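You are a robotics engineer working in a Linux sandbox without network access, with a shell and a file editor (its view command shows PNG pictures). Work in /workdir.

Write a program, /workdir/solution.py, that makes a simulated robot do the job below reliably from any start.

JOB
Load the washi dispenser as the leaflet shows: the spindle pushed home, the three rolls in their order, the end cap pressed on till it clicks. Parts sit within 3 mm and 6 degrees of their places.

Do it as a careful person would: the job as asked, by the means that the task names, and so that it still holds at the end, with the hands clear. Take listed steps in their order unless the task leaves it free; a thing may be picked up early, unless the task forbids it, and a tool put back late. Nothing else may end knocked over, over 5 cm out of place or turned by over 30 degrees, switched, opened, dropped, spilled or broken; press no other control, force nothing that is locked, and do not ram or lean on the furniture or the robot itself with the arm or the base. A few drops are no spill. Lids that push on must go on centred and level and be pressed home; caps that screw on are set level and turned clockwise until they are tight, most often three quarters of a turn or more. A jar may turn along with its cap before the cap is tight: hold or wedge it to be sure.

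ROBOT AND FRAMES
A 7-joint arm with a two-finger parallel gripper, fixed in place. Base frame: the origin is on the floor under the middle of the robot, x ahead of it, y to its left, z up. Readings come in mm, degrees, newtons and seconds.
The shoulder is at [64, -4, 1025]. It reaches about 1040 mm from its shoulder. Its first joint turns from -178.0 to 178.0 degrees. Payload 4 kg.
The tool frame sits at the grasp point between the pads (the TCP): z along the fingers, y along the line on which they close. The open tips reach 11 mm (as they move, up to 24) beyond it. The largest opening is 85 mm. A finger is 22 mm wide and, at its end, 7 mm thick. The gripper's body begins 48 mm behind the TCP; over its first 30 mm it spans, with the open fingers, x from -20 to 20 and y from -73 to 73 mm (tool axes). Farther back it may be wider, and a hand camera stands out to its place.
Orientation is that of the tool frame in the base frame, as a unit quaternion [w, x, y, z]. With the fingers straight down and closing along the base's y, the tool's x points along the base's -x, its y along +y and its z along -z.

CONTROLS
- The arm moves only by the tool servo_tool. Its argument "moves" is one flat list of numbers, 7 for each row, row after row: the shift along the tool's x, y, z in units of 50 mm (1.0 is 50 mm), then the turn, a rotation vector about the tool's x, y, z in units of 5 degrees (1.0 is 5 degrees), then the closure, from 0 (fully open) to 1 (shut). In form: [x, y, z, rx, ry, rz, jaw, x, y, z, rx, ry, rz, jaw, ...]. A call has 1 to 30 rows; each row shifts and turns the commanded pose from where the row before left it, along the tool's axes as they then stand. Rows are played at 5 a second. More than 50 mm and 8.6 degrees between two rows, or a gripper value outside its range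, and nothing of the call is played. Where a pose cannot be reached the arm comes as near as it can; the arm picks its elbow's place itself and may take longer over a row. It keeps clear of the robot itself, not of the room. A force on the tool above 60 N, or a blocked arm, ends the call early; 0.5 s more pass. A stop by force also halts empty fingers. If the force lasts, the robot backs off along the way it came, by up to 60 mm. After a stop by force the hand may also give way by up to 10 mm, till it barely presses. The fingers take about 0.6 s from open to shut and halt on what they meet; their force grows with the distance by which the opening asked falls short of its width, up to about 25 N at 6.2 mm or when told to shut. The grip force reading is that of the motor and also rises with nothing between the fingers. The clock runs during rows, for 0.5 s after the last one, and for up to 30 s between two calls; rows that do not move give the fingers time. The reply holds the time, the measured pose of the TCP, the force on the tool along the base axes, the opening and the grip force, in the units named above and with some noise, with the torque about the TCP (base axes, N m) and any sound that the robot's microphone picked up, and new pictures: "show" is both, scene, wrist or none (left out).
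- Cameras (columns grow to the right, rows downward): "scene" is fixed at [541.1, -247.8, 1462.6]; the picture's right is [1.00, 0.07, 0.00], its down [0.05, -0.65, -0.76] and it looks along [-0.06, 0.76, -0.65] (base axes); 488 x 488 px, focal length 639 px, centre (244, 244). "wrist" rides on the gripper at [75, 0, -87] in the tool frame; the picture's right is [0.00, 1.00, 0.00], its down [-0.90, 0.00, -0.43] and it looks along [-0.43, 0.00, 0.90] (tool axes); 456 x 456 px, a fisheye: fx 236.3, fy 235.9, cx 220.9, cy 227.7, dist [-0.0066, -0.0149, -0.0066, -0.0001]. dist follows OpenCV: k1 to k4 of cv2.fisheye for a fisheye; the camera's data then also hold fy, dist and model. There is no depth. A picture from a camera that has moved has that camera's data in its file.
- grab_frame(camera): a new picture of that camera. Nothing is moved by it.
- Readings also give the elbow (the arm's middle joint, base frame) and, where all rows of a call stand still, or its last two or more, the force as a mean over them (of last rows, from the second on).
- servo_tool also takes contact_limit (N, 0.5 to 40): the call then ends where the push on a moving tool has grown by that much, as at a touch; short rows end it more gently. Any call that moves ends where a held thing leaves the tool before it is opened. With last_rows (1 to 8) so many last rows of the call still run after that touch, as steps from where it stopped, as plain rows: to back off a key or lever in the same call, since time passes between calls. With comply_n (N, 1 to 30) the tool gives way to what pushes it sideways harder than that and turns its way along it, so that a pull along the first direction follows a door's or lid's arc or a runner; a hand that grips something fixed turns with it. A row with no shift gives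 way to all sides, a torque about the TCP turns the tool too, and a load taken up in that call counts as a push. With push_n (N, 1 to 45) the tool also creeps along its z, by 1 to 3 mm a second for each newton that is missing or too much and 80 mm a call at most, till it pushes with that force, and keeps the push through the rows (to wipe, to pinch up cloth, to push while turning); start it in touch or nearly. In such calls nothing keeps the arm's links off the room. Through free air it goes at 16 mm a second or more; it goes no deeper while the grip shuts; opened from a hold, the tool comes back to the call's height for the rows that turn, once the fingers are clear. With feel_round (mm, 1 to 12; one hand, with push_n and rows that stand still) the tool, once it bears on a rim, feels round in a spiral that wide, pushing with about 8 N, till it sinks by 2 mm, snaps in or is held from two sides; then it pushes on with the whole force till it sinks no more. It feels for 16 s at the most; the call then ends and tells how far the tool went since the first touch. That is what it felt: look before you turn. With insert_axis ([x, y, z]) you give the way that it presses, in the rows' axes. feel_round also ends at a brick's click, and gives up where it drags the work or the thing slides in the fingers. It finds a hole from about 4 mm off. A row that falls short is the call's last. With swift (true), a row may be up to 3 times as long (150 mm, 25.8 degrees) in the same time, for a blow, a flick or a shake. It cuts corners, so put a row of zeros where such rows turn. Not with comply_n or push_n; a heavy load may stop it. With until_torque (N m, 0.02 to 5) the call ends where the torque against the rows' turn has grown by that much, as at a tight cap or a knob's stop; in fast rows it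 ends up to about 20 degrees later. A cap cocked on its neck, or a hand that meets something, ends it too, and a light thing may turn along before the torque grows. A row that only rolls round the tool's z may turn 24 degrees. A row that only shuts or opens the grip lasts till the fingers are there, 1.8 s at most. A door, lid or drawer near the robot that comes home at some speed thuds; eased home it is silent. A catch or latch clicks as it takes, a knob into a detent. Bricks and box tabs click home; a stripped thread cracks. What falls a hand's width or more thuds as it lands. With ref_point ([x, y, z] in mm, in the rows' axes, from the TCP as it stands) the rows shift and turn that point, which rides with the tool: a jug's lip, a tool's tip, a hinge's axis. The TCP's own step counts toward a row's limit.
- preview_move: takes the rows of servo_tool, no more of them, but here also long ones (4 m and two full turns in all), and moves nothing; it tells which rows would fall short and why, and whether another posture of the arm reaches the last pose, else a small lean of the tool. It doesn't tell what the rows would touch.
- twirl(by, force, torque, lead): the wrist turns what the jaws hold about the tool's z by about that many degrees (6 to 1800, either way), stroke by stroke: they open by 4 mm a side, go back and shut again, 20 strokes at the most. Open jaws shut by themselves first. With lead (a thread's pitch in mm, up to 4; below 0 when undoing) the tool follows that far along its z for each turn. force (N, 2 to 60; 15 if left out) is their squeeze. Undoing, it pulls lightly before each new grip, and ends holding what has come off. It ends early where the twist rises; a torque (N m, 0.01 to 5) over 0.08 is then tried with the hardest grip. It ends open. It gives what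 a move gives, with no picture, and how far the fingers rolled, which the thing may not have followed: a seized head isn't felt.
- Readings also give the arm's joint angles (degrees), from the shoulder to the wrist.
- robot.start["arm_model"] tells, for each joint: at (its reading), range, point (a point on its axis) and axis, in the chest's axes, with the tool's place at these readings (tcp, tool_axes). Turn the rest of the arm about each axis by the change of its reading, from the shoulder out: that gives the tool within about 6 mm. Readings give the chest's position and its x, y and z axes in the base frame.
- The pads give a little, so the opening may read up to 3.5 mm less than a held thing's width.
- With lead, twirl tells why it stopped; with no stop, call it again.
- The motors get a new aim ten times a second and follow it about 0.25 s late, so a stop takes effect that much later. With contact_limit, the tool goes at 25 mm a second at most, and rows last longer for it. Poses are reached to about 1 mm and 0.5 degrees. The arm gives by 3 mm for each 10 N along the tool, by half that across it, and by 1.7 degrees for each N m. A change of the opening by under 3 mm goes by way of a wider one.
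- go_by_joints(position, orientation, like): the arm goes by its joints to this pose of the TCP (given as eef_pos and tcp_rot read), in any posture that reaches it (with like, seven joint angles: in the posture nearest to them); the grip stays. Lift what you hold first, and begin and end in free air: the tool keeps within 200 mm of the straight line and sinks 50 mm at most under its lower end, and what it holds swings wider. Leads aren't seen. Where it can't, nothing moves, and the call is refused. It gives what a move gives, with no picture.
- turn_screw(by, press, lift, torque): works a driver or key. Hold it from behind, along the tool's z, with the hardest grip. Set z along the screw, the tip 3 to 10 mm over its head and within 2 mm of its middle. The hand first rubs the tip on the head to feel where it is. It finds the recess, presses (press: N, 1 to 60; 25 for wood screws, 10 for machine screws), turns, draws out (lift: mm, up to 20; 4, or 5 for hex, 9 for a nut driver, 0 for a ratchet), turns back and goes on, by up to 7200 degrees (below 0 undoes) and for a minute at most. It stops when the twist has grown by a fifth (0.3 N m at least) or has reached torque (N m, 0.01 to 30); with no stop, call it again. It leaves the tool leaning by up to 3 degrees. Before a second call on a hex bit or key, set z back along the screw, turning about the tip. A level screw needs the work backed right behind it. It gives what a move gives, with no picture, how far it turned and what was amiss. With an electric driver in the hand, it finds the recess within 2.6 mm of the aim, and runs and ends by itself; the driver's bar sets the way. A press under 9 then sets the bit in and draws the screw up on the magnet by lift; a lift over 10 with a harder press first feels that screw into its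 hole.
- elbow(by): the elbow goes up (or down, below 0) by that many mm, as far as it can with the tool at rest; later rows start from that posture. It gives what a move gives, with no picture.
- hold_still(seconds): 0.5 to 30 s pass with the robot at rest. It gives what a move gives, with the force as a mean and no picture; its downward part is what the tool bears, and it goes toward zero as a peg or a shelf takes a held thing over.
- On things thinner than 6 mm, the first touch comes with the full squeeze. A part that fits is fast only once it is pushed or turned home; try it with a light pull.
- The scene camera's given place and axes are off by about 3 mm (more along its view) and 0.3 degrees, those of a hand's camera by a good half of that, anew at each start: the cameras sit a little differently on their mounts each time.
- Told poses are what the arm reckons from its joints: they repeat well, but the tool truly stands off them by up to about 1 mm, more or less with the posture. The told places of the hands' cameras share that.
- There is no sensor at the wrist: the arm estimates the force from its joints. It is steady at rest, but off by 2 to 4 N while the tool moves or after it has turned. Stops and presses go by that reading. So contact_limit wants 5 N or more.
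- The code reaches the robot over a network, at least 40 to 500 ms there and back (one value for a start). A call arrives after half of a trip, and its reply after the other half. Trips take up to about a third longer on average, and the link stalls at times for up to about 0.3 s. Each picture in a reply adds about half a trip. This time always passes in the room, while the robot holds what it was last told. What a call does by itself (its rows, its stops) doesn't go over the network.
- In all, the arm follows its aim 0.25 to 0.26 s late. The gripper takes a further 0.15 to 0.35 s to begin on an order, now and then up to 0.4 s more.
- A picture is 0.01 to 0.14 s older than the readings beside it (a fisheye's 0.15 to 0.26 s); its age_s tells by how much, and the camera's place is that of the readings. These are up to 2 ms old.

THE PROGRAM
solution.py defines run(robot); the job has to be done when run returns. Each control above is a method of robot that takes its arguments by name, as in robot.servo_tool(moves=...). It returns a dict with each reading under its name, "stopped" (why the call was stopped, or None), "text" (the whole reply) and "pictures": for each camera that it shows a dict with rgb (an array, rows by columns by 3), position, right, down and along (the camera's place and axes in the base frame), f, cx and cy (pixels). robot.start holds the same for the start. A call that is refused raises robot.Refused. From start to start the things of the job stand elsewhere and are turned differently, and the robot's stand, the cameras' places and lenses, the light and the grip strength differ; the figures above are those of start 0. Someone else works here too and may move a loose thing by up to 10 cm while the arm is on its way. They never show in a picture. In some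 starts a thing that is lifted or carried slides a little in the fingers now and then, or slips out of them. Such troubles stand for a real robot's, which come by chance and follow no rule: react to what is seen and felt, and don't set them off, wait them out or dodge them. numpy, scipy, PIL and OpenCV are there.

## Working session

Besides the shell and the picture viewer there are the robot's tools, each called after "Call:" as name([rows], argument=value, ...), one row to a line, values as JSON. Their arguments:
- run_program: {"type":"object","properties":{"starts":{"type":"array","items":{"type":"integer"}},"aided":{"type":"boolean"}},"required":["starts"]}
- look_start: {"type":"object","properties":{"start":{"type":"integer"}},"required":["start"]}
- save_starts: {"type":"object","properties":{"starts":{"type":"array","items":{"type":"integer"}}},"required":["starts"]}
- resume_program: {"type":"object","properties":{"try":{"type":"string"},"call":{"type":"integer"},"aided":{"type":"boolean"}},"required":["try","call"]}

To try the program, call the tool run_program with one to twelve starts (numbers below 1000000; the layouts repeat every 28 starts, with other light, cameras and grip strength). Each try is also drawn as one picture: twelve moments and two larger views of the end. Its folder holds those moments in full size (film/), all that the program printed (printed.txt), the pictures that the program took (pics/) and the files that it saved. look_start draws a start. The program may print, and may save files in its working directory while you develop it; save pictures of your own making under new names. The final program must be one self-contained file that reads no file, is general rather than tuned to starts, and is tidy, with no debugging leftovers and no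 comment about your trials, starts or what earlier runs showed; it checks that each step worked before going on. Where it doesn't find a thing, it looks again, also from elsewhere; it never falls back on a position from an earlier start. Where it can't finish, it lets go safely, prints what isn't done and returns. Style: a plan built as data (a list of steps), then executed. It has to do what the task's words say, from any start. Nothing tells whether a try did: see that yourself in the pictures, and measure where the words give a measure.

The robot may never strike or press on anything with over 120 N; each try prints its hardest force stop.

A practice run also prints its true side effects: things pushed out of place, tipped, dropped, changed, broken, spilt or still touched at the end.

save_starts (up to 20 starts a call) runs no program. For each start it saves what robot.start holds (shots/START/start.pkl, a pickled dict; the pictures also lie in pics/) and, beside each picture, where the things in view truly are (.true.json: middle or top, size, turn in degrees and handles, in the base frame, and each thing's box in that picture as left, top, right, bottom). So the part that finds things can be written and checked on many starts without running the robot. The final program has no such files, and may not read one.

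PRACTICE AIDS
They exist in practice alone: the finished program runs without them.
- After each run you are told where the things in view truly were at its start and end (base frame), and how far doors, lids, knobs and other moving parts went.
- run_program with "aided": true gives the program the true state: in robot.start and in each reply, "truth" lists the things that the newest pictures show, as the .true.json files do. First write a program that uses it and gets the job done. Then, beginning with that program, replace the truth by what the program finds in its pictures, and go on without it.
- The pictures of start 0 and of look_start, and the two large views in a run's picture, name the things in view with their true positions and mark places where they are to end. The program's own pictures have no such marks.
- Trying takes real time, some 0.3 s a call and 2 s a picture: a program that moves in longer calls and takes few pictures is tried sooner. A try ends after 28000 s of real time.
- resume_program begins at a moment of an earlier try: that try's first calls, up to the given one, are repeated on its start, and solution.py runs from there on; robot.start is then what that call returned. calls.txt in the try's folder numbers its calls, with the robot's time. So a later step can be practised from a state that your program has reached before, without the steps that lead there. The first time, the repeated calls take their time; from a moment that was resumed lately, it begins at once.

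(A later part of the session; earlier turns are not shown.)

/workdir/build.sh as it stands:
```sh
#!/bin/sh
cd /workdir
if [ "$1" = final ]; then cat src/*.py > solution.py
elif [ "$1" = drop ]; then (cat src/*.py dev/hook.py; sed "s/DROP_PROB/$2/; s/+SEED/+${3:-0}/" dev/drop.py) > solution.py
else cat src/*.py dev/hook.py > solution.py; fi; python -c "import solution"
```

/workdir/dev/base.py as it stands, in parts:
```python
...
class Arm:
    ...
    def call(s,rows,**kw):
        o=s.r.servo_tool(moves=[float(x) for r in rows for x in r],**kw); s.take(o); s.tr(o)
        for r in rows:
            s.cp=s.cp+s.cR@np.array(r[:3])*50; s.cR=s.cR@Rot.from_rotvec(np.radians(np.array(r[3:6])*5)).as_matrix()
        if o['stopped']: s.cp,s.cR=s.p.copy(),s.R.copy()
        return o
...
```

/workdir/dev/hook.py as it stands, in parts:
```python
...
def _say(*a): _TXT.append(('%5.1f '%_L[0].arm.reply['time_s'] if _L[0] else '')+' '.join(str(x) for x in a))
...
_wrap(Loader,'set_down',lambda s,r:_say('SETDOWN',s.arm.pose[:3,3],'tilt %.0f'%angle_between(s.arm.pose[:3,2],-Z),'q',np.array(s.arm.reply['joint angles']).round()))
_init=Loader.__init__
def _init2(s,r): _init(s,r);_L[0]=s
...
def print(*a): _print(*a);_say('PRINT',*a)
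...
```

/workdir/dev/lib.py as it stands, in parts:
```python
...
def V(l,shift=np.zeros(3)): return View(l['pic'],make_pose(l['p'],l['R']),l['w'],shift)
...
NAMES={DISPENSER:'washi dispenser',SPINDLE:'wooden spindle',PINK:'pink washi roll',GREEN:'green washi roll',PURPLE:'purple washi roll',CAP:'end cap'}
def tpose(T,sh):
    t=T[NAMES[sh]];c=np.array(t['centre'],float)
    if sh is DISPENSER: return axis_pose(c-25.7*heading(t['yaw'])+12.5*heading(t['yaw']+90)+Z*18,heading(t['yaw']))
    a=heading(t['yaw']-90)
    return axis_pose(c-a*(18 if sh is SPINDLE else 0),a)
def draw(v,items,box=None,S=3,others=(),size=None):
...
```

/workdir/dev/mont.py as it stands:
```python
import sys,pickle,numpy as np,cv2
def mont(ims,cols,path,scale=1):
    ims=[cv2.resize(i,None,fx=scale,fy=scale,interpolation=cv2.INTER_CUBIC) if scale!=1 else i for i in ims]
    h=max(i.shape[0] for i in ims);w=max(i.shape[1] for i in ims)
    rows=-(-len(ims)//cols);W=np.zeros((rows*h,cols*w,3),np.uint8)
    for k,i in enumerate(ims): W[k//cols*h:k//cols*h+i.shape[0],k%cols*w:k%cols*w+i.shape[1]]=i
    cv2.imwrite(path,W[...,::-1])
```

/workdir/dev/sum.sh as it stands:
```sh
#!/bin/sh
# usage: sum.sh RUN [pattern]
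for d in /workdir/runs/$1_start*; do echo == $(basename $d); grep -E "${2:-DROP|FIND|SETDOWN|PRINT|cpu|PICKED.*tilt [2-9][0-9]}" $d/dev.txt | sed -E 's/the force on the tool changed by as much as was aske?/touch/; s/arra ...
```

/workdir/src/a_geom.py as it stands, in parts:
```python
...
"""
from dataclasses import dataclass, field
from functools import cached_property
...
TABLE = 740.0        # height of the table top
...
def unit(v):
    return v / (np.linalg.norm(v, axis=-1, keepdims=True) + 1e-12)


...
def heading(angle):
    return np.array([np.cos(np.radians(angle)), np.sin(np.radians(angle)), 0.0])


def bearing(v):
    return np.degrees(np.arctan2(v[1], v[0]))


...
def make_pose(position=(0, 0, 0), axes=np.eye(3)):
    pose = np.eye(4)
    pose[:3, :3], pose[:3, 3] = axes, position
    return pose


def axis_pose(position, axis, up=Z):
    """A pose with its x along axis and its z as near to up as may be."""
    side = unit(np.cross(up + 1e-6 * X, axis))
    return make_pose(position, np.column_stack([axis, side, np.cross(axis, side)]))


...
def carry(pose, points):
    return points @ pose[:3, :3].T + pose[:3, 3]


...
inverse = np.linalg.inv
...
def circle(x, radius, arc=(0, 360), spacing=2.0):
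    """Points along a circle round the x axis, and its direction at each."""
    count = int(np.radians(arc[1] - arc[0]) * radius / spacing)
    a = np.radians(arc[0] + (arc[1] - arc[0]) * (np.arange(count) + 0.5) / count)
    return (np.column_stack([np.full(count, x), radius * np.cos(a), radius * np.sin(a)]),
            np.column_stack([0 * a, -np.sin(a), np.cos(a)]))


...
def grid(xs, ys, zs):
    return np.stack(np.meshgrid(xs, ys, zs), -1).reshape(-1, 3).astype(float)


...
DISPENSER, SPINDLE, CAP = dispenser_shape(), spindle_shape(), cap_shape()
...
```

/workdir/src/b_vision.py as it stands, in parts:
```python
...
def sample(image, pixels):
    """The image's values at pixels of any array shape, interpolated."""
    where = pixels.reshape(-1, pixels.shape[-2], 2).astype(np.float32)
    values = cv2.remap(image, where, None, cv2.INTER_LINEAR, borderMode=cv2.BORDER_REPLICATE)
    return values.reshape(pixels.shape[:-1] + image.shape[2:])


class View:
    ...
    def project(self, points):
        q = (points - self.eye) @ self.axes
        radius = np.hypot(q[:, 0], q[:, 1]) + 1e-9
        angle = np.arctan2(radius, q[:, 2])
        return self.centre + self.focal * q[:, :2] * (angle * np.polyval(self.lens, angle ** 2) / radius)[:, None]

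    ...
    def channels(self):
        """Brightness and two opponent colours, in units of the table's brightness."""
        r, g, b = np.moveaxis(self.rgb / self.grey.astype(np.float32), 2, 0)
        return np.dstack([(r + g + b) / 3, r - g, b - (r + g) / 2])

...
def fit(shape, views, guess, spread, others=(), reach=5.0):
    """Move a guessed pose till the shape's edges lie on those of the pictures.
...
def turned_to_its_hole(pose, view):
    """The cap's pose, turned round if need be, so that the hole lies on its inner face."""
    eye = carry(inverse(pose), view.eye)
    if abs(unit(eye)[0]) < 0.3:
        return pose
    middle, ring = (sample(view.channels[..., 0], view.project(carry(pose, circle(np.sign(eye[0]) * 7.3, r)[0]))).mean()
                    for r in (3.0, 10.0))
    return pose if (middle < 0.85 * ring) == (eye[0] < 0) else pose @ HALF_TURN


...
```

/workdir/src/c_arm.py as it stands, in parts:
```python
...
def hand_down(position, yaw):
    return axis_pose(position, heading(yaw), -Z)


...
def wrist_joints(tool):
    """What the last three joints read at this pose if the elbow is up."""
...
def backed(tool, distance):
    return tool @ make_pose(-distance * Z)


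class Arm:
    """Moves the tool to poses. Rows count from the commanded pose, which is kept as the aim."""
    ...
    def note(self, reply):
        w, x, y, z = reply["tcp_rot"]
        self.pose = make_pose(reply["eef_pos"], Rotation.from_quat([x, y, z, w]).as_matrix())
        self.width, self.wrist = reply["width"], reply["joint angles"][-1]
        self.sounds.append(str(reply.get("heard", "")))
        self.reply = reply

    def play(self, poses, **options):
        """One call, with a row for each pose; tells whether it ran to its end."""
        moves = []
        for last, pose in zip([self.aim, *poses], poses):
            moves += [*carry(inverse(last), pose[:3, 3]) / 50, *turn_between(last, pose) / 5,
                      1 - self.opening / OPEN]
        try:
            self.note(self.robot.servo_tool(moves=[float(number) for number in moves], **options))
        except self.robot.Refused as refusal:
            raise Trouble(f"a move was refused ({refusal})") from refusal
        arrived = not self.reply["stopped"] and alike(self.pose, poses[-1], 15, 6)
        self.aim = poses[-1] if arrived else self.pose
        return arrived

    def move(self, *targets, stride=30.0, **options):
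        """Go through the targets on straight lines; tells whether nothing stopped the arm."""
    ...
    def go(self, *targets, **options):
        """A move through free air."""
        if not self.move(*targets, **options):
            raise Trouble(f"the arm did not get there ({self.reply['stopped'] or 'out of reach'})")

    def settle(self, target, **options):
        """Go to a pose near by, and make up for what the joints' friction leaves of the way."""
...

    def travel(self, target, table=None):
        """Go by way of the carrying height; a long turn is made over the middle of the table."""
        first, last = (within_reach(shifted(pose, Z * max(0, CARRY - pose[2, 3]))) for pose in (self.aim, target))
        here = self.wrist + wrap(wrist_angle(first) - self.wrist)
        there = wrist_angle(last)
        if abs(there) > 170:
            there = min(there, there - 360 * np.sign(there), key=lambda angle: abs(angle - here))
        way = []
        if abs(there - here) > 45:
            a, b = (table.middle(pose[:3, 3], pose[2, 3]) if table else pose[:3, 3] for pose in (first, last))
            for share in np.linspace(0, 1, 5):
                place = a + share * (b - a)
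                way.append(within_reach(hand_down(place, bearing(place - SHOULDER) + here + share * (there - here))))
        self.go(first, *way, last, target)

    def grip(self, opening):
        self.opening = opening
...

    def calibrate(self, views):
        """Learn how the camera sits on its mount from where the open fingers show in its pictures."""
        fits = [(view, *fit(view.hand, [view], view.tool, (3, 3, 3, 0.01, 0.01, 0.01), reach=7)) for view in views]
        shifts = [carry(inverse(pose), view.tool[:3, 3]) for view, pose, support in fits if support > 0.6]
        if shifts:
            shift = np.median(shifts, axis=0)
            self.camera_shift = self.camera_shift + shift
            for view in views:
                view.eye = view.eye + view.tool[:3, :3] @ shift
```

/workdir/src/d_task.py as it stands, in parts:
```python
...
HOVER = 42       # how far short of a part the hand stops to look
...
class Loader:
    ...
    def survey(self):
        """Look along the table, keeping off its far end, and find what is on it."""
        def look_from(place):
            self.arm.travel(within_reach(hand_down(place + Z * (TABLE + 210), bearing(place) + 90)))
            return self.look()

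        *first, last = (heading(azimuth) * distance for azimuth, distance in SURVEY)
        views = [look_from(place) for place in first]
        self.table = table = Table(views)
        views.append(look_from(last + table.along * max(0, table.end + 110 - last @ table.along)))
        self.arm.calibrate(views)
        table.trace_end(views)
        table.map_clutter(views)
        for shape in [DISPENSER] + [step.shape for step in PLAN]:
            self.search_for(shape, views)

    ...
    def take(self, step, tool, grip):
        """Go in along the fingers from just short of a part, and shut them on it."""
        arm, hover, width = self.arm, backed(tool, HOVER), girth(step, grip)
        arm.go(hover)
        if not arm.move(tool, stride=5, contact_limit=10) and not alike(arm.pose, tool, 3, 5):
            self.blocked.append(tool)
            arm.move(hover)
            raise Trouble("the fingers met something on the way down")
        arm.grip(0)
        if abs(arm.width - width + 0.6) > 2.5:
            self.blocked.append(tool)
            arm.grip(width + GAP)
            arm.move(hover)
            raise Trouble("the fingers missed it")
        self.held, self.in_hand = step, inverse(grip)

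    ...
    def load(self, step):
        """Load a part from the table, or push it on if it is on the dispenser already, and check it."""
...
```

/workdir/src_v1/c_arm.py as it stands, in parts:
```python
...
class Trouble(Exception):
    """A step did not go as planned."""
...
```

View /workdir/v/a.png

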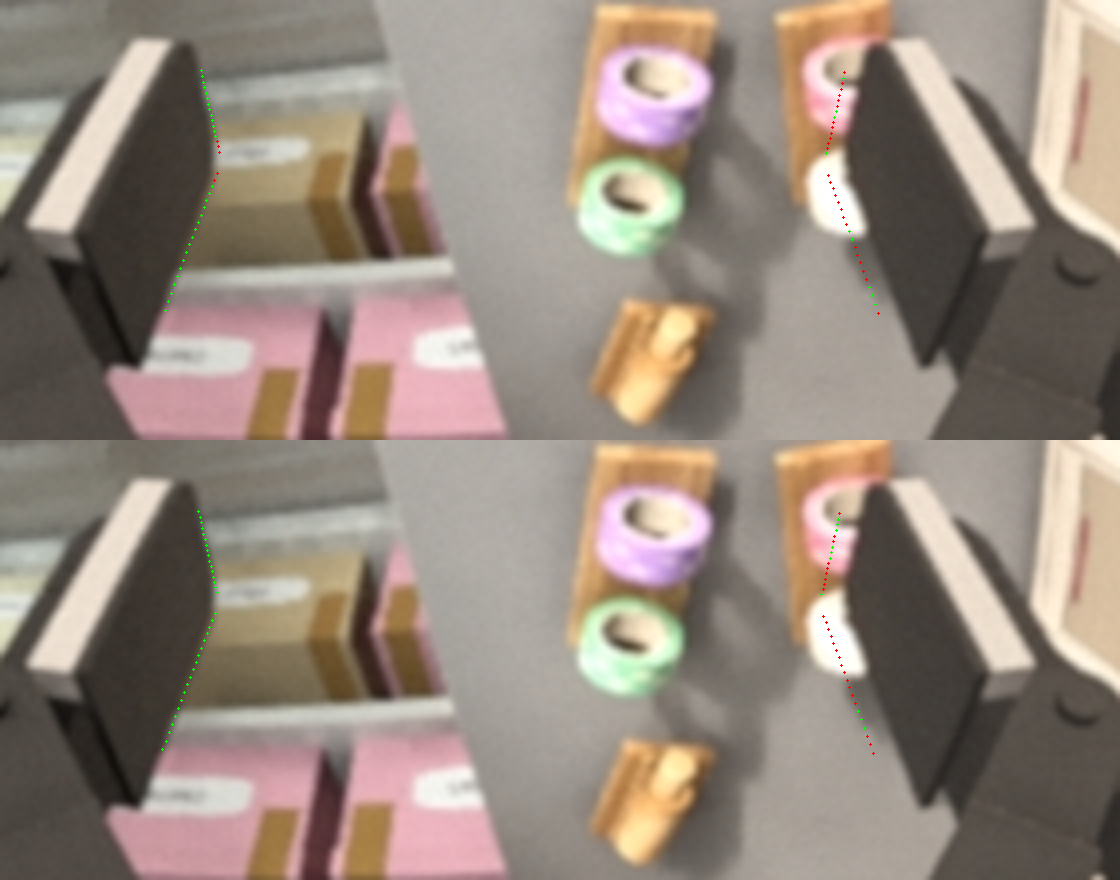

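```bash
cd /workdir; python - <<'E'
def rep(a,b,n=1):
    global s
    assert s.count(a)==n,(a,s.count(a))
    s=s.replace(a,b)
s=open('src/c_arm.py').read()
rep('''        fits = [(view, *fit(view.hand, [view], view.tool, (3, 3, 3, 0.01, 0.01, 0.01), reach=7)) for view in views]
        shifts = [carry(inverse(pose), view.tool[:3, 3]) for view, pose, support in fits if support > 0.6]
        if shifts:
''','''        shifts = []
        for view in views:
            pose, support = max((fit(view.hand, [view], view.tool @ make_pose(start), (4, 4, 4, 0.01, 0.01, 0.01))
                                 for start in grid((-2, 2), (-2, 2), (-4, 0, 4))), key=lambda hit: hit[1])
            if support > 0.7:
                shifts.append(carry(inverse(pose), view.tool[:3, 3]))
        if shifts:
''')
rep('''        self.width, self.wrist = reply["width"], reply["joint angles"][-1]
''','''        self.width, self.joints = reply["width"], reply["joint angles"]
        self.wrist = self.joints[-1]
''')
rep('''    def play(self, poses, **options):''','''    def call(self, control, **arguments):
        try:
            self.note(control(**arguments))
        except self.robot.Refused as refusal:
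            raise Trouble(f"a move was refused ({refusal})") from refusal

    def play(self, poses, **options):''')
rep('''        try:
            self.note(self.robot.servo_tool(moves=[float(number) for number in moves], **options))
        except self.robot.Refused as refusal:
            raise Trouble(f"a move was refused ({refusal})") from refusal
''','''        self.call(self.robot.servo_tool, moves=[float(number) for number in moves], **options)
''')
rep('''    def travel(self, target, table=None):
        """Go by way of the carrying height; a long turn is made over the middle of the table."""
''','''    def unfold(self, target):
        """If the shoulder is bent over backward, go by the joints to a posture in which it isn't."""
        if self.joints[1] < 0:
            _, bend, roll = wrist_joints(target)
            x, y, z, w = Rotation.from_matrix(target[:3, :3]).as_quat().tolist()
            self.call(self.robot.go_by_joints, position=target[:3, 3].tolist(), orientation=[w, x, y, z],
                      like=[float(angle) for angle in (bearing(target[:3, 3]), 20, 0, 85, 0, bend, roll)])
            self.aim = self.pose

    def raise_elbow(self):
        """Bring the elbow back up if it has drifted far to one side."""
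        if abs(self.joints[2]) > 55:
            self.call(self.robot.elbow, by=250)
            self.aim = self.pose

    def travel(self, target, table=None):
        """Go by way of the carrying height; a long turn is made over the middle of the table."""
        self.raise_elbow()
''')
rep('''        self.go(first, *way, last, target)
''','''        self.go(first, *way, last, target)
        self.raise_elbow()
''')
open('src/c_arm.py','w').write(s)
s=open('src/d_task.py').read()
rep('''        *first, last = (heading''','''        self.arm.unfold(hand_down(heading(45) * 470 + Z * (TABLE + 310), 135))
        *first, last = (heading''')
open('src/d_task.py','w').write(s)
s=open('dev/hook.py').read()
rep('''_init=Loader''','''_call=Arm.call
def _call2(s,c,**k):
    q=np.array(s.joints).round();a=s.aim;_call(s,c,**k)
    if 'moves' not in k: _say('POSTURE',list(k)[0],q,np.array(s.joints).round(),'off %.1f'%np.linalg.norm(a[:3,3]-s.pose[:3,3]),s.reply['stopped'],s.reply['text'][:160].replace('\\n',' '))
Arm.call=_call2
_init=Loader''')
open('dev/hook.py','w').write(s)
E
cd dev; python - <<'E'
from lib import *
class R:
    start=dict(tcp_rot=[0,0,1,0],eef_pos=[500,300,900],width=85,**{'joint angles':[0]*7})
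import time
for f in sorted(glob.glob('/workdir/runs/0[12][0-9]*/log.pkl'))[-12:]:
    L=pickle.load(open(f,'rb'))
    if len(L)<7: continue
    a=Arm(R);t=time.time();a.calibrate([V(l) for l in L[:4]]);print(L[5]['shift'],a.camera_shift,'%.1f'%(time.time()-t),end=' | ')
L=load('020_start18');print(fit(DISPENSER,[V(L[k],a.camera_shift) for k in (5,6)],L[6]['poses']['dispenser'],(5,5,3,.01,.01,5),reach=7))
E
cd ..; ./build.sh
```

```text
[0.93 1.78 0.08] [-0.42  2.42  1.67] 0.6 | [ 2.09  0.13 -1.  ] [-0.53  1.4   2.02] 0.8 | [ 0.11 -0.32  0.03] [-1.92  0.14  2.62] 0.7 | [ 0.13  0.78 -0.3 ] [-1.24  1.46  1.33] 0.7 | [ 1.91  0.03 -1.13] [-0.75  1.28  1.91] 0.6 | [ 0.24 -0.04 -0.53] [-3.05  1.43  3.24] 0.6 | [ 1.01 -0.63  0.51] [-1.78  0.69  2.89] 0.6 | [-0.45  0.1  -0.82] [-3.6   1.51  2.78] 0.6 | [ 0.39 -0.07 -0.7 ] [-2.92  1.41  3.27] 0.6 | [-0.57  0.2  -0.79] [-3.3   1.21  2.78] 0.6 | [ 0.4   0.53 -0.35] [-2.98 -1.15  3.51] 0.6 | (array([[  0.37,   0.93,   0.  , 460.07],
       [ -0.93,   0.37,  -0.  , 387.98],
       [ -0.  ,  -0.  ,   1.  , 798.19],
       [  0.  ,   0.  ,   0.  ,   1.  ]]), np.float64(0.775))
```

Call:
run_program(starts=[17,21,18,23], aided=true)

```text
start 17: the program ran to its end; ended at 314 s after 165 calls; force stops 0; side effects: none; picture: runs/021_start17/film.png
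truly, at the start (base frame, mm): washi dispenser middle [509.0, 368.0, 780.0], turned 6.0 degrees; wooden spindle middle [833.0, 207.0, 760.0], turned 11.0 degrees; pink washi roll middle [600.0, 288.0, 767.0], turned -110.0 degrees; green washi roll middle [589.0, 134.0, 767.0], turned 10.0 degrees; purple washi roll middle [579.0, 188.0, 767.0], turned 10.0 degrees; end cap middle [651.0, 268.0, 767.0], turned 70.0 degrees; roll rest middle [585.0, 161.0, 745.0], turned -80.0 degrees; diary middle [691.0, -392.0, 1184.0], turned -135.0 degrees; diary middle [664.0, -419.0, 1180.0], turned -135.0 degrees
truly, at the end (base frame, mm): washi dispenser middle [509.0, 368.0, 780.0], turned 6.0 degrees; pink washi roll middle [490.0, 378.0, 797.0], turned -111.0 degrees; green washi roll middle [506.0, 380.0, 796.0], turned 127.0 degrees; purple washi roll middle [521.0, 382.0, 796.0], turned 104.0 degrees; end cap middle [538.0, 383.0, 796.0], turned -142.0 degrees; leaflet middle [675.0, 451.0, 883.0], turned -46.0 degrees; roll rest middle [626.0, 279.0, 745.0], turned -20.0 degrees; roll rest middle [585.0, 161.0, 745.0], turned -80.0 degrees; spindle rest middle [834.0, 202.0, 745.0], turned -79.0 degrees; knurled end knob middle [332.0, 535.0, 758.0], turned -135.0 degrees; purple bead middle [292.0, 496.0, 757.0], turned -45.0 degrees; green bead middle [299.0, 568.0, 757.0], turned -45.0 degrees; gold spacer middle [259.0, 528.0, 754.0], turned -45.0 degrees; bead board middle [279.0, 548.0, 748.0], turned -45.0 degrees
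The dispenser is loaded.

start 21: the program ran to its end; ended at 342 s after 182 calls; force stops 0; side effects: none; picture: runs/021_start21/film.png
truly, at the start (base frame, mm): washi dispenser middle [481.0, 311.0, 780.0], turned 125.0 degrees; wooden spindle middle [668.0, 84.0, 760.0], turned 34.0 degrees; pink washi roll middle [635.0, 231.0, 767.0], turned -149.0 degrees; green washi roll middle [599.0, 142.0, 767.0], turned 66.0 degrees; purple washi roll middle [549.0, 164.0, 767.0], turned 66.0 degrees; end cap middle [662.0, 183.0, 767.0], turned 30.0 degrees; roll rest middle [574.0, 154.0, 745.0], turned -24.0 degrees; spindle rest middle [672.0, 80.0, 745.0], turned -56.0 degrees; diary middle [656.0, -428.0, 1184.0], turned -135.0 degrees
truly, at the end (base frame, mm): washi dispenser middle [481.0, 311.0, 780.0], turned 125.0 degrees; wooden spindle middle [474.0, 298.0, 797.0], turned -129.0 degrees; pink washi roll middle [480.0, 290.0, 796.0], turned -129.0 degrees; green washi roll middle [472.0, 302.0, 796.0], turned 2.0 degrees; purple washi roll middle [463.0, 314.0, 796.0], turned 12.0 degrees; end cap middle [453.0, 328.0, 796.0], turned 19.0 degrees; roll rest middle [573.0, 151.0, 745.0], turned -24.0 degrees; roll rest middle [647.0, 205.0, 745.0], turned -61.0 degrees; leaflet middle [613.0, 439.0, 883.0], turned -42.0 degrees; spindle rest middle [672.0, 80.0, 745.0], turned -56.0 degrees; purple bead middle [257.0, 460.0, 757.0], turned -45.0 degrees; knurled end knob middle [296.0, 500.0, 758.0], turned -135.0 degrees; gold spacer middle [224.0, 493.0, 754.0], turned -45.0 degrees; bead board middle [244.0, 513.0, 748.0], turned -45.0 degrees; green bead middle [264.0, 533.0, 757.0], turned -45.0 degrees; heart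 bead middle [192.0, 525.0, 760.0], turned -45.0 degrees
The dispenser is loaded.

start 18: the program ran to its end; ended at 396 s after 179 calls; force stops 0; side effects: none; picture: runs/021_start18/film.png
truly, at the start (base frame, mm): washi dispenser middle [426.0, 422.0, 780.0], turned -66.0 degrees; wooden spindle middle [696.0, 132.0, 760.0], turned 25.0 degrees; pink washi roll middle [639.0, 310.0, 767.0], turned -130.0 degrees; green washi roll middle [608.0, 217.0, 767.0], turned 31.0 degrees; purple washi roll middle [579.0, 264.0, 767.0], turned 31.0 degrees; end cap middle [680.0, 272.0, 767.0], turned 49.0 degrees; purple bead middle [327.0, 531.0, 757.0], turned -45.0 degrees; gold spacer middle [295.0, 564.0, 754.0], turned -45.0 degrees; heart bead middle [262.0, 596.0, 760.0], turned -45.0 degrees; knurled end knob middle [367.0, 571.0, 758.0], turned -135.0 degrees; bead board middle [315.0, 583.0, 748.0], turned -45.0 degrees; green bead middle [334.0, 603.0, 757.0], turned -45.0 degrees; gold spacer middle [302.0, 636.0, 754.0], turned -45.0 degrees; roll rest middle [594.0, 241.0, 745.0], turned -59.0 degrees; marble pen holder middle [219.0, 700.0, 762.0], turned -45.0 degrees
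truly, at the end (base frame, mm): washi dispenser middle [426.0, 422.0, 780.0], turned -66.0 degrees; pink washi roll middle [431.0, 442.0, 797.0], turned 116.0 degrees; green washi roll middle [437.0, 428.0, 796.0], turned 65.0 degrees; purple washi roll middle [444.0, 414.0, 795.0], turned 63.0 degrees; end cap middle [450.0, 399.0, 796.0], turned -160.0 degrees; purple bead middle [327.0, 531.0, 757.0], turned -45.0 degrees; knurled end knob middle [367.0, 571.0, 758.0], turned -135.0 degrees; roll rest middle [592.0, 240.0, 745.0], turned -59.0 degrees; gold spacer middle [295.0, 564.0, 754.0], turned -45.0 degrees; bead board middle [315.0, 583.0, 748.0], turned -45.0 degrees; green bead middle [334.0, 603.0, 757.0], turned -45.0 degrees; leaflet middle [668.0, 502.0, 883.0], turned -41.0 degrees; heart bead middle [262.0, 596.0, 760.0], turned -45.0 degrees; roll rest middle [660.0, 292.0, 745.0], turned -41.0 degrees; gold spacer middle [302.0, 636.0, 754.0], turned -45.0 degrees; spindle rest middle [699.0, 127.0, 745.0], turned -65.0 degrees
end cap: it sits badly in the fingers
The dispenser is loaded.

start 23: the program ran to its end; ended at 342 s after 182 calls; force stops 0; side effects: none; picture: runs/021_start23/film.png
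truly, at the start (base frame, mm): washi dispenser middle [575.0, 355.0, 780.0], turned 176.0 degrees; wooden spindle middle [722.0, 95.0, 760.0], turned 43.0 degrees; pink washi roll middle [685.0, 293.0, 767.0], turned -148.0 degrees; green washi roll middle [662.0, 192.0, 767.0], turned 57.0 degrees; purple washi roll middle [616.0, 222.0, 767.0], turned 57.0 degrees; end cap middle [713.0, 246.0, 767.0], turned 32.0 degrees; roll rest middle [640.0, 208.0, 745.0], turned -33.0 degrees; spindle rest middle [727.0, 92.0, 745.0], turned -47.0 degrees; roll rest middle [699.0, 269.0, 745.0], turned -58.0 degrees
truly, at the end (base frame, mm): washi dispenser middle [516.0, 404.0, 780.0], turned 175.0 degrees; wooden spindle middle [522.0, 391.0, 797.0], turned -81.0 degrees; pink washi roll middle [532.0, 390.0, 796.0], turned -81.0 degrees; green washi roll middle [517.0, 392.0, 796.0], turned 74.0 degrees; purple washi roll middle [502.0, 393.0, 796.0], turned 64.0 degrees; end cap middle [484.0, 394.0, 796.0], turned 67.0 degrees; leaflet middle [693.0, 486.0, 883.0], turned -48.0 degrees; roll rest middle [640.0, 208.0, 745.0], turned -34.0 degrees; roll rest middle [700.0, 270.0, 745.0], turned -58.0 degrees; spindle rest middle [727.0, 92.0, 745.0], turned -47.0 degrees; purple bead middle [327.0, 531.0, 757.0], turned -45.0 degrees; knurled end knob middle [367.0, 571.0, 758.0], turned -135.0 degrees; gold spacer middle [295.0, 564.0, 754.0], turned -45.0 degrees; green bead middle [334.0, 603.0, 757.0], turned -45.0 degrees; bead board middle [315.0, 583.0, 748.0], turned -45.0 degrees; heart bead middle [262.0, 596.0, 760.0], turned -45.0 degrees
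The dispenser is loaded.
```

```bash
cd /workdir; dev/sum.sh 021 "POSTURE|FIND|SETDOWN|PRINT|cpu|PRESS" 12 | cut -c1-260
```

```text
== 021_start17
 4.4 POSTURE position [121. -45. 79. 91. 44. 96. 140.] [49. 17. -2. 85. 1. 78. 84.] off 395.3 None time_s: 4.4 eef_pos: [332.2, 332.4, 1049.7] tcp_rot
301.4 PRESS calls 5 went [-0.6 0.3 -1.3] True
314.2 PRINT The dispenser is loaded.
314.2 cpu 48 [([ 0.9, -0.7, -1. ]), ([ 7.8, -0.6, -1. ]), ([24. , -0.3, -2. ]), ([39.1, 0.2, -2. ]), ([56.1, -0.6, -2. ])]
== 021_start18
320.4 PRINT end cap: it sits badly in the fingers
333.4 SETDOWN [512.4 305.4 811.3] tilt 1 q [ 44. 47. 17. 83. -14. 53. 76.]
379.9 PRESS calls 6 went [-1. -0.6 -1.1] True
395.4 PRINT The dispenser is loaded.
395.4 cpu 59 [([ 1.3, 0.2, -1. ]), ([ 9.5, 0.2, -1. ]), ([24.7, -0. , -2. ]), ([40.3, 0.7, -3. ]), ([56.5, 0.1, -2. ])]
== 021_start21
 11.2 POSTURE position [-140. -40. -84. 92. -40. 92. -124.] [47. 17. -4. 86. 1. 77. 83.] off 421.8 None time_s: 11.2 eef_pos: [332.6, 332.6, 1050.1] t
329.5 PRESS calls 5 went [-0.7 -0.3 -0.2] True
342.0 PRINT The dispenser is loaded.
342.0 cpu 56 [([ 1.1, 0.7, -1. ]), ([ 9.1, 0.4, -2. ]), ([23.5, 0. , -2. ]), ([38.5, 0.5, -2. ]), ([55.7, 0.7, -2. ])]
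== 021_start23
 1.5 POSTURE by [-33. 24. -66. 86. 22. 84. 147.] [-23. 18. -47. 87. 14. 81. 155.] off 0.1 None time_s: 1.5 eef_pos: [453.1, 79.1, 1069.0] tcp_rot: [0.
329.3 PRESS calls 6 went [-0.9 0.9 -0.7] True
341.9 PRINT The dispenser is loaded.
341.9 cpu 57 [([ 0.6, -0.1, -1. ]), ([ 8.5, 0.1, -2. ]), ([23.7, -0.6, -2. ]), ([38.7, -0.3, -2. ]), ([56.7, 0.3, -2. ])]
```

```bash
cd /workdir; python - <<'E'
s=open('src/c_arm.py').read()
a=s.index('    def calibrate(self, views):')
s=s[:a]+'''    def calibrate(self, views):
        """Learn how the camera sits on its mount from where the open fingers show in its pictures."""
        shifts = []
        for view in map(copy, views):
            view.covers = []
            pose, support = max((fit(view.hand, [view], view.tool @ make_pose(start), (4, 4, 4, 0.01, 0.01, 0.01))
                                 for start in grid((-2, 2), (-2, 2), (-4, 0, 4))), key=lambda hit: hit[1])
            if support > 0.7:
                pose, _ = fit(view.hand, [view], pose, (4, 4, 4, 0.01, 0.01, 0.01), reach=2)
                shifts.append(carry(inverse(pose), view.tool[:3, 3]))
        if shifts:
            shift = np.median(shifts, axis=0)
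            self.camera_shift = self.camera_shift + shift
            for view in views:
                view.eye = view.eye + view.tool[:3, :3] @ shift
'''
open('src/c_arm.py','w').write(s)
s=open('src/a_geom.py').read()
s=s.replace("from dataclasses","from copy import copy\nfrom dataclasses");open('src/a_geom.py','w').write(s)
E
cd dev; cat > t25.py <<'E'
from lib import *
class R:
    start=dict(tcp_rot=[0,0,1,0],eef_pos=[500,300,900],width=85,**{'joint angles':[0]*7})
SH={s.name:s for s in NAMES};seen=set();res=[]
for f in sorted(glob.glob('/workdir/runs/0[12][0-9]*/log.pkl'))[::-1]:
    L=pickle.load(open(f,'rb'));st=f.split('start')[1]
    if len(L)<12 or st in seen or f[14:17]<'016': continue
    seen.add(st);a=Arm(R);a.calibrate([V(l) for l in L[:4]]);c=a.camera_shift
    k=[i for i,l in enumerate(L) if l['tag']=='view_dispenser']
    j=next((a for a in k[1:] if a+1 in k and 'dispenser' in L[a+1]['poses'] and np.linalg.norm(L[a]['p']-L[a+1]['p'])>60),k[0]);g=L[j+1]['poses']['dispenser']
    z=[fit(DISPENSER,[V(L[a],cc) for a in (j,j+1)],g,(5,5,3,.01,.01,5),reach=7)[0][2,3]-798 for cc in (L[j]['shift'],c)]
    ys=[]
    for cc in (L[5]['shift'],c):
        y=[]
        for i,l in enumerate(L[:-1]):
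            if l['tag']=='line_up' and L[i+1]['held']==l['held'] and len(y)<8:
                v=V(l,cc);p,s=fit(SH[l['held']],[v],v.tool@L[i+1]['in_hand'],(3,2,3,.01,4,.7));y.append(carry(inverse(v.tool),p[:3,3])[1])
        ys.append(np.mean(y) if y else 0)
    res.append(z+ys);print(f[14:26],L[5]['shift'].round(1),c.round(1),'dz',np.round(z,1),'y',np.round(ys,1))
print(np.mean(res,0),np.std(res,0))
E
python t25.py; grep -B8 "sits badly" ../runs/021_start18/dev.txt | cut -c1-130
```

```text
021_start23/ [-1.6  0.3  1.2] [ 0.6 -0.3 -1.7] dz [-3.8 -1. ] y [ 0.1 -0.6]
021_start21/ [-1.4  1.6  1.1] [ 0.4  0.9 -0.7] dz [-2.4 -0.6] y [1.1 0.4]
021_start18/ [-3.  -1.   3.4] [-2.9 -1.1  3.2] dz [0.5 0.7] y [-0.2 -0.3]
021_start17/ [-2.6  2.6 -0.1] [-1.3  2.  -1.4] dz [-1.1  0.2] y [1.2 0.6]
020_start16/ [-0.6  0.2 -0.8] [-0.6  0.2 -0.8] dz [0.8 0.8] y [-1.1 -1.1]
020_start14/ [ 0.4 -0.1 -0.7] [ 0.4 -0.1 -0.7] dz [-0.7 -0.7] y [0.2 0.2]
019_start15/ [ 1.  -0.6  0.5] [ 1.  -0.5  0. ] dz [0.  0.5] y [0 0]
019_start10/ [ 1.9  0.  -1.1] [ 1.9  0.  -1.1] dz [1. 1.] y [-0.5 -0.5]
018_start12/ [ 0.1  0.8 -0.3] [0.2 0.8 0. ] dz [-0.  -0.3] y [-0.8 -0.7]
018_start11/ [ 0.1 -0.3  0. ] [-0.4 -0.5  1. ] dz [ 1. -0.] y [0.4 0.2]
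017_start9/l [0.9 1.8 0.1] [-0.   2.3  1. ] dz [1.  0.1] y [-1.2 -0.7]
017_start8/l [ 0.6 -0.1  0.7] [ 0.6 -0.1  0.8] dz [-0.5 -0.6] y [0 0]
016_start7/l [ 0.7 -0.4  0.5] [ 0.1 -0.7  1.3] dz [1.  0.3] y [0.4 0.2]
016_start6/l [-0.  -0.4 -0.1] [-0.9 -0.6  0.2] dz [1.3 1. ] y [-0.  -0.2]
016_start3/l [0.4 0.5 1. ] [0.2 0.6 1.2] dz [ 0.  -0.2] y [0.3 0.4]
016_start13/ [ 2.4  0.5 -3.3] [ 2.5  0.5 -3.4] dz [-0.3 -0.2] y [0.2 0.2]
[-0.14  0.06  0.01 -0.11] [1.34 0.61 0.65 0.47]
293.2 #37 inspect purple roll 2 [443.5 414.9 796.6] yaw -65.1 moved 1.1 sup 0.72 rate 0.53 col 0.52
293.2 INSPECT purple roll [39.8 -0.5 -1.5] true [40.3  0.7 -2. ] q [ 56.  34.  15.  95. -11.  53.  77.]
301.1 #38 measure end cap 1 [681.6 274.9 767.8] yaw -41.0 moved 2.8 sup 0.77 rate 0.74 col 1.00
305.1 #39 measure end cap 1 [680.7 275.4 767.5] yaw 139.7 moved 1.1 sup 0.73 rate 0.70 col 1.00
305.1 #39 measure end cap 1 [680.7 275.5 767.6] yaw 139.7 moved 1.1 sup 0.74 rate 0.70 col 1.00
315.4 PICKED end cap sense -1 tilt 1 pred [  1.  76. 116.] w 37.4 q [ 25.  65.   8.  40.  -9.  76. 120.]
320.4 #40 inhand end cap [ 1.9 -0.1 11.4] pitch 1.5 sup 0.77 w 37.4
320.4 #40 dispenser_stays dispenser 1 [427.9 451.2 798.2] yaw -66.2 moved 0.2 sup 0.73 rate 0.64 col 0.78
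320.4 PRINT end cap: it sits badly in the fingers
```

```bash
cd /workdir/dev; cat > t26.py <<'E'
from lib import *
ims=[];bad=0;n=0;vals=[]
for f in sorted(glob.glob('/workdir/runs/0[12][0-9]*/log.pkl')):
    if f[14:17]<'016': continue
    L=pickle.load(open(f,'rb'))
    for i,l in enumerate(L[:-1]):
        T=l['truth']
        if l['tag']!='pick' or l['n']!=4 or 'end cap' not in T or abs(T['end cap']['centre'][2]-767)>1.5: continue
        v=V(l,l['shift']);t=tpose(T,CAP);t0=L[3]['truth'].get('end cap')
        if not t0 or np.linalg.norm(np.array(t0['centre'])-t[:3,3])>8: continue
        t=axis_pose(t[:3,3],tpose(L[3]['truth'],CAP)[:3,0]);p,s=fit(CAP,[v],t,(3,3,2,.01,1,4));eye=carry(inverse(p),v.eye)
        m,r=(sample(v.channels[...,0],v.project(carry(p,circle(np.sign(eye[0])*7.3,r)[0]))).mean() for r in (3.,10.))
        vals.append((unit(eye)[0],m/r));ok=(m<.85*r)==(eye[0]<0) or abs(unit(eye)[0])<.3
        if not ok or f[14:25]=='021_start18': ims.append(draw(v,[(CAP,p)],S=3,size=45));print(f[14:26],i,vals[-1])
vals=np.array(vals);print(vals[vals[:,0]<0].T);print(vals[vals[:,0]>0].T)
mont(ims,4,'/workdir/v/a.png')
E
python t26.py
```

```text
020_start14/ 91 (np.float64(-0.3511360612768241), np.float32(0.87443113))
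021_start18/ 38 (np.float64(-0.35759685073800807), np.float32(0.89183766))
021_start18/ 39 (np.float64(-0.4925124842906281), np.float32(0.6966495))
[[-0.36 -0.43 -0.35 -0.48 -0.34 -0.41 -0.36 -0.49]
 [ 0.5   0.45  0.87  0.73  0.71  0.54  0.89  0.7 ]]
[[0.38 0.49 0.37 0.49 0.39 0.51 0.39 0.5  0.38 0.5  0.39 0.51 0.4  0.5  0.37 0.5  0.38 0.49 0.38 0.48]
 [1.   1.01 0.99 1.02 0.99 1.02 1.   1.02 1.   1.03 0.98 1.02 1.   1.02 0.99 1.01 0.98 1.02 0.99 1.01]]
```

View /workdir/v/a.png

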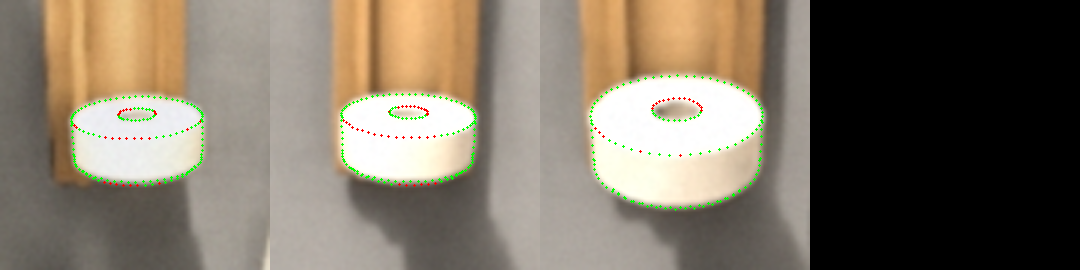

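```bash
cd /workdir; sed -i 's/middle < 0.85 \* ring/middle < 0.935 * ring/' src/b_vision.py; cd dev; python - <<'E'
from lib import *
L=load('021_start18')
for i in (38,39,40,41):
    l=L[i];tool=make_pose(l['p'],l['R']);print(i,l['tag'],l['p'],l['R'][:,0],l['truth']['end cap']['centre'],carry(inverse(tool),np.array(l['truth']['end cap']['centre'])),l['in_hand'][:3,3],l['poses'].get('end cap',np.eye(4))[:3,[3,0]].T.ravel())
E
grep -hE "inhand end cap" ../runs/0[12]*/dev.txt | awk -F'[][]' '{print $2}' | awk '{printf "%s ",$1}'
```

```text
38 pick [682.3 270.1 874.5] [-0.76  0.65  0.01] [681.0, 274.0, 767.0] [  2.91   2.35 107.51] [ 2.21 -0.27 12.93] [679.45 273.17 767.97   0.76  -0.65  -0.01]
39 pick [676.  278.5 820.8] [-0.75  0.66  0.04] [681.0, 274.0, 767.0] [-8.87 -0.31 53.49] [ 2.21 -0.27 12.93] [681.6  274.93 767.78  -0.75   0.65   0.04]
40 line_up [456.5 381.9 858.4] [-0.4   0.92  0.03] [455.0, 384.0, 848.0] [ 2.16 -0.52 10.48] [ 6.    0.   11.25] [0. 0. 0. 1. 0. 0.]
41 pick [515.5 297.4 812.5] [-0.17  0.98  0.  ] [517.0, 306.0, 759.0] [ 8.06  2.95 53.52] [ 1.91 -0.05 11.4 ] [514.29 303.75 759.     0.17  -0.98   0.  ]
-8.4 -8.1 -8.1 3.9 3.9 4.3 4.4 4.6 4.9 -6.1 -5.9 -6.2 5.1 4.8 5.1 5.6 5.8 5.7 -7.9 -7.3 -7.5 -7.8 -7.7 -7.7 -7.6 -7.7 -8. -5.9 -5.2 -4.5 -4.5 6.1 5.9 -7.3 -7.4 -7.5 -9.7 -9.8 -7. -6.7 -6.6 -6.8 4.6 4.4 -7.1 -7.1 -8. 4.9 4.7 4.5 4.6 3.6 6.4 7.2 1.9 4.8 5.3 -6.2 -6.3 -6.2 -6.4 -6.6 -6.3 -6.7 -6.4 -6.5 -6.4 
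```

```bash
cd /workdir; python - <<'E'
s=open('src/d_task.py').read()
a='''        arm.go(hover)
        if not arm.move(tool, stride=5'''
assert a in s
s=s.replace(a,'''        arm.go(hover)
        arm.settle(hover)
        tool = backed(arm.aim, -HOVER)
        if not arm.move(tool, stride=5''')
open('src/d_task.py','w').write(s)
E
sed -n '/    def take/,/    def pick/p' src/d_task.py
```

```text
    def take(self, step, tool, grip):
        """Go in along the fingers from just short of a part, and shut them on it."""
        arm, hover, width = self.arm, backed(tool, HOVER), girth(step, grip)
        arm.go(hover)
        arm.settle(hover)
        tool = backed(arm.aim, -HOVER)
        if not arm.move(tool, stride=5, contact_limit=10) and not alike(arm.pose, tool, 3, 5):
            self.blocked.append(tool)
            arm.move(hover)
            raise Trouble("the fingers met something on the way down")
        arm.grip(0)
        if abs(arm.width - width + 0.6) > 2.5:
            self.blocked.append(tool)
            arm.grip(width + GAP)
            arm.move(hover)
            raise Trouble("the fingers missed it")
        self.held, self.in_hand = step, inverse(grip)

    def pick(self, step):
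```

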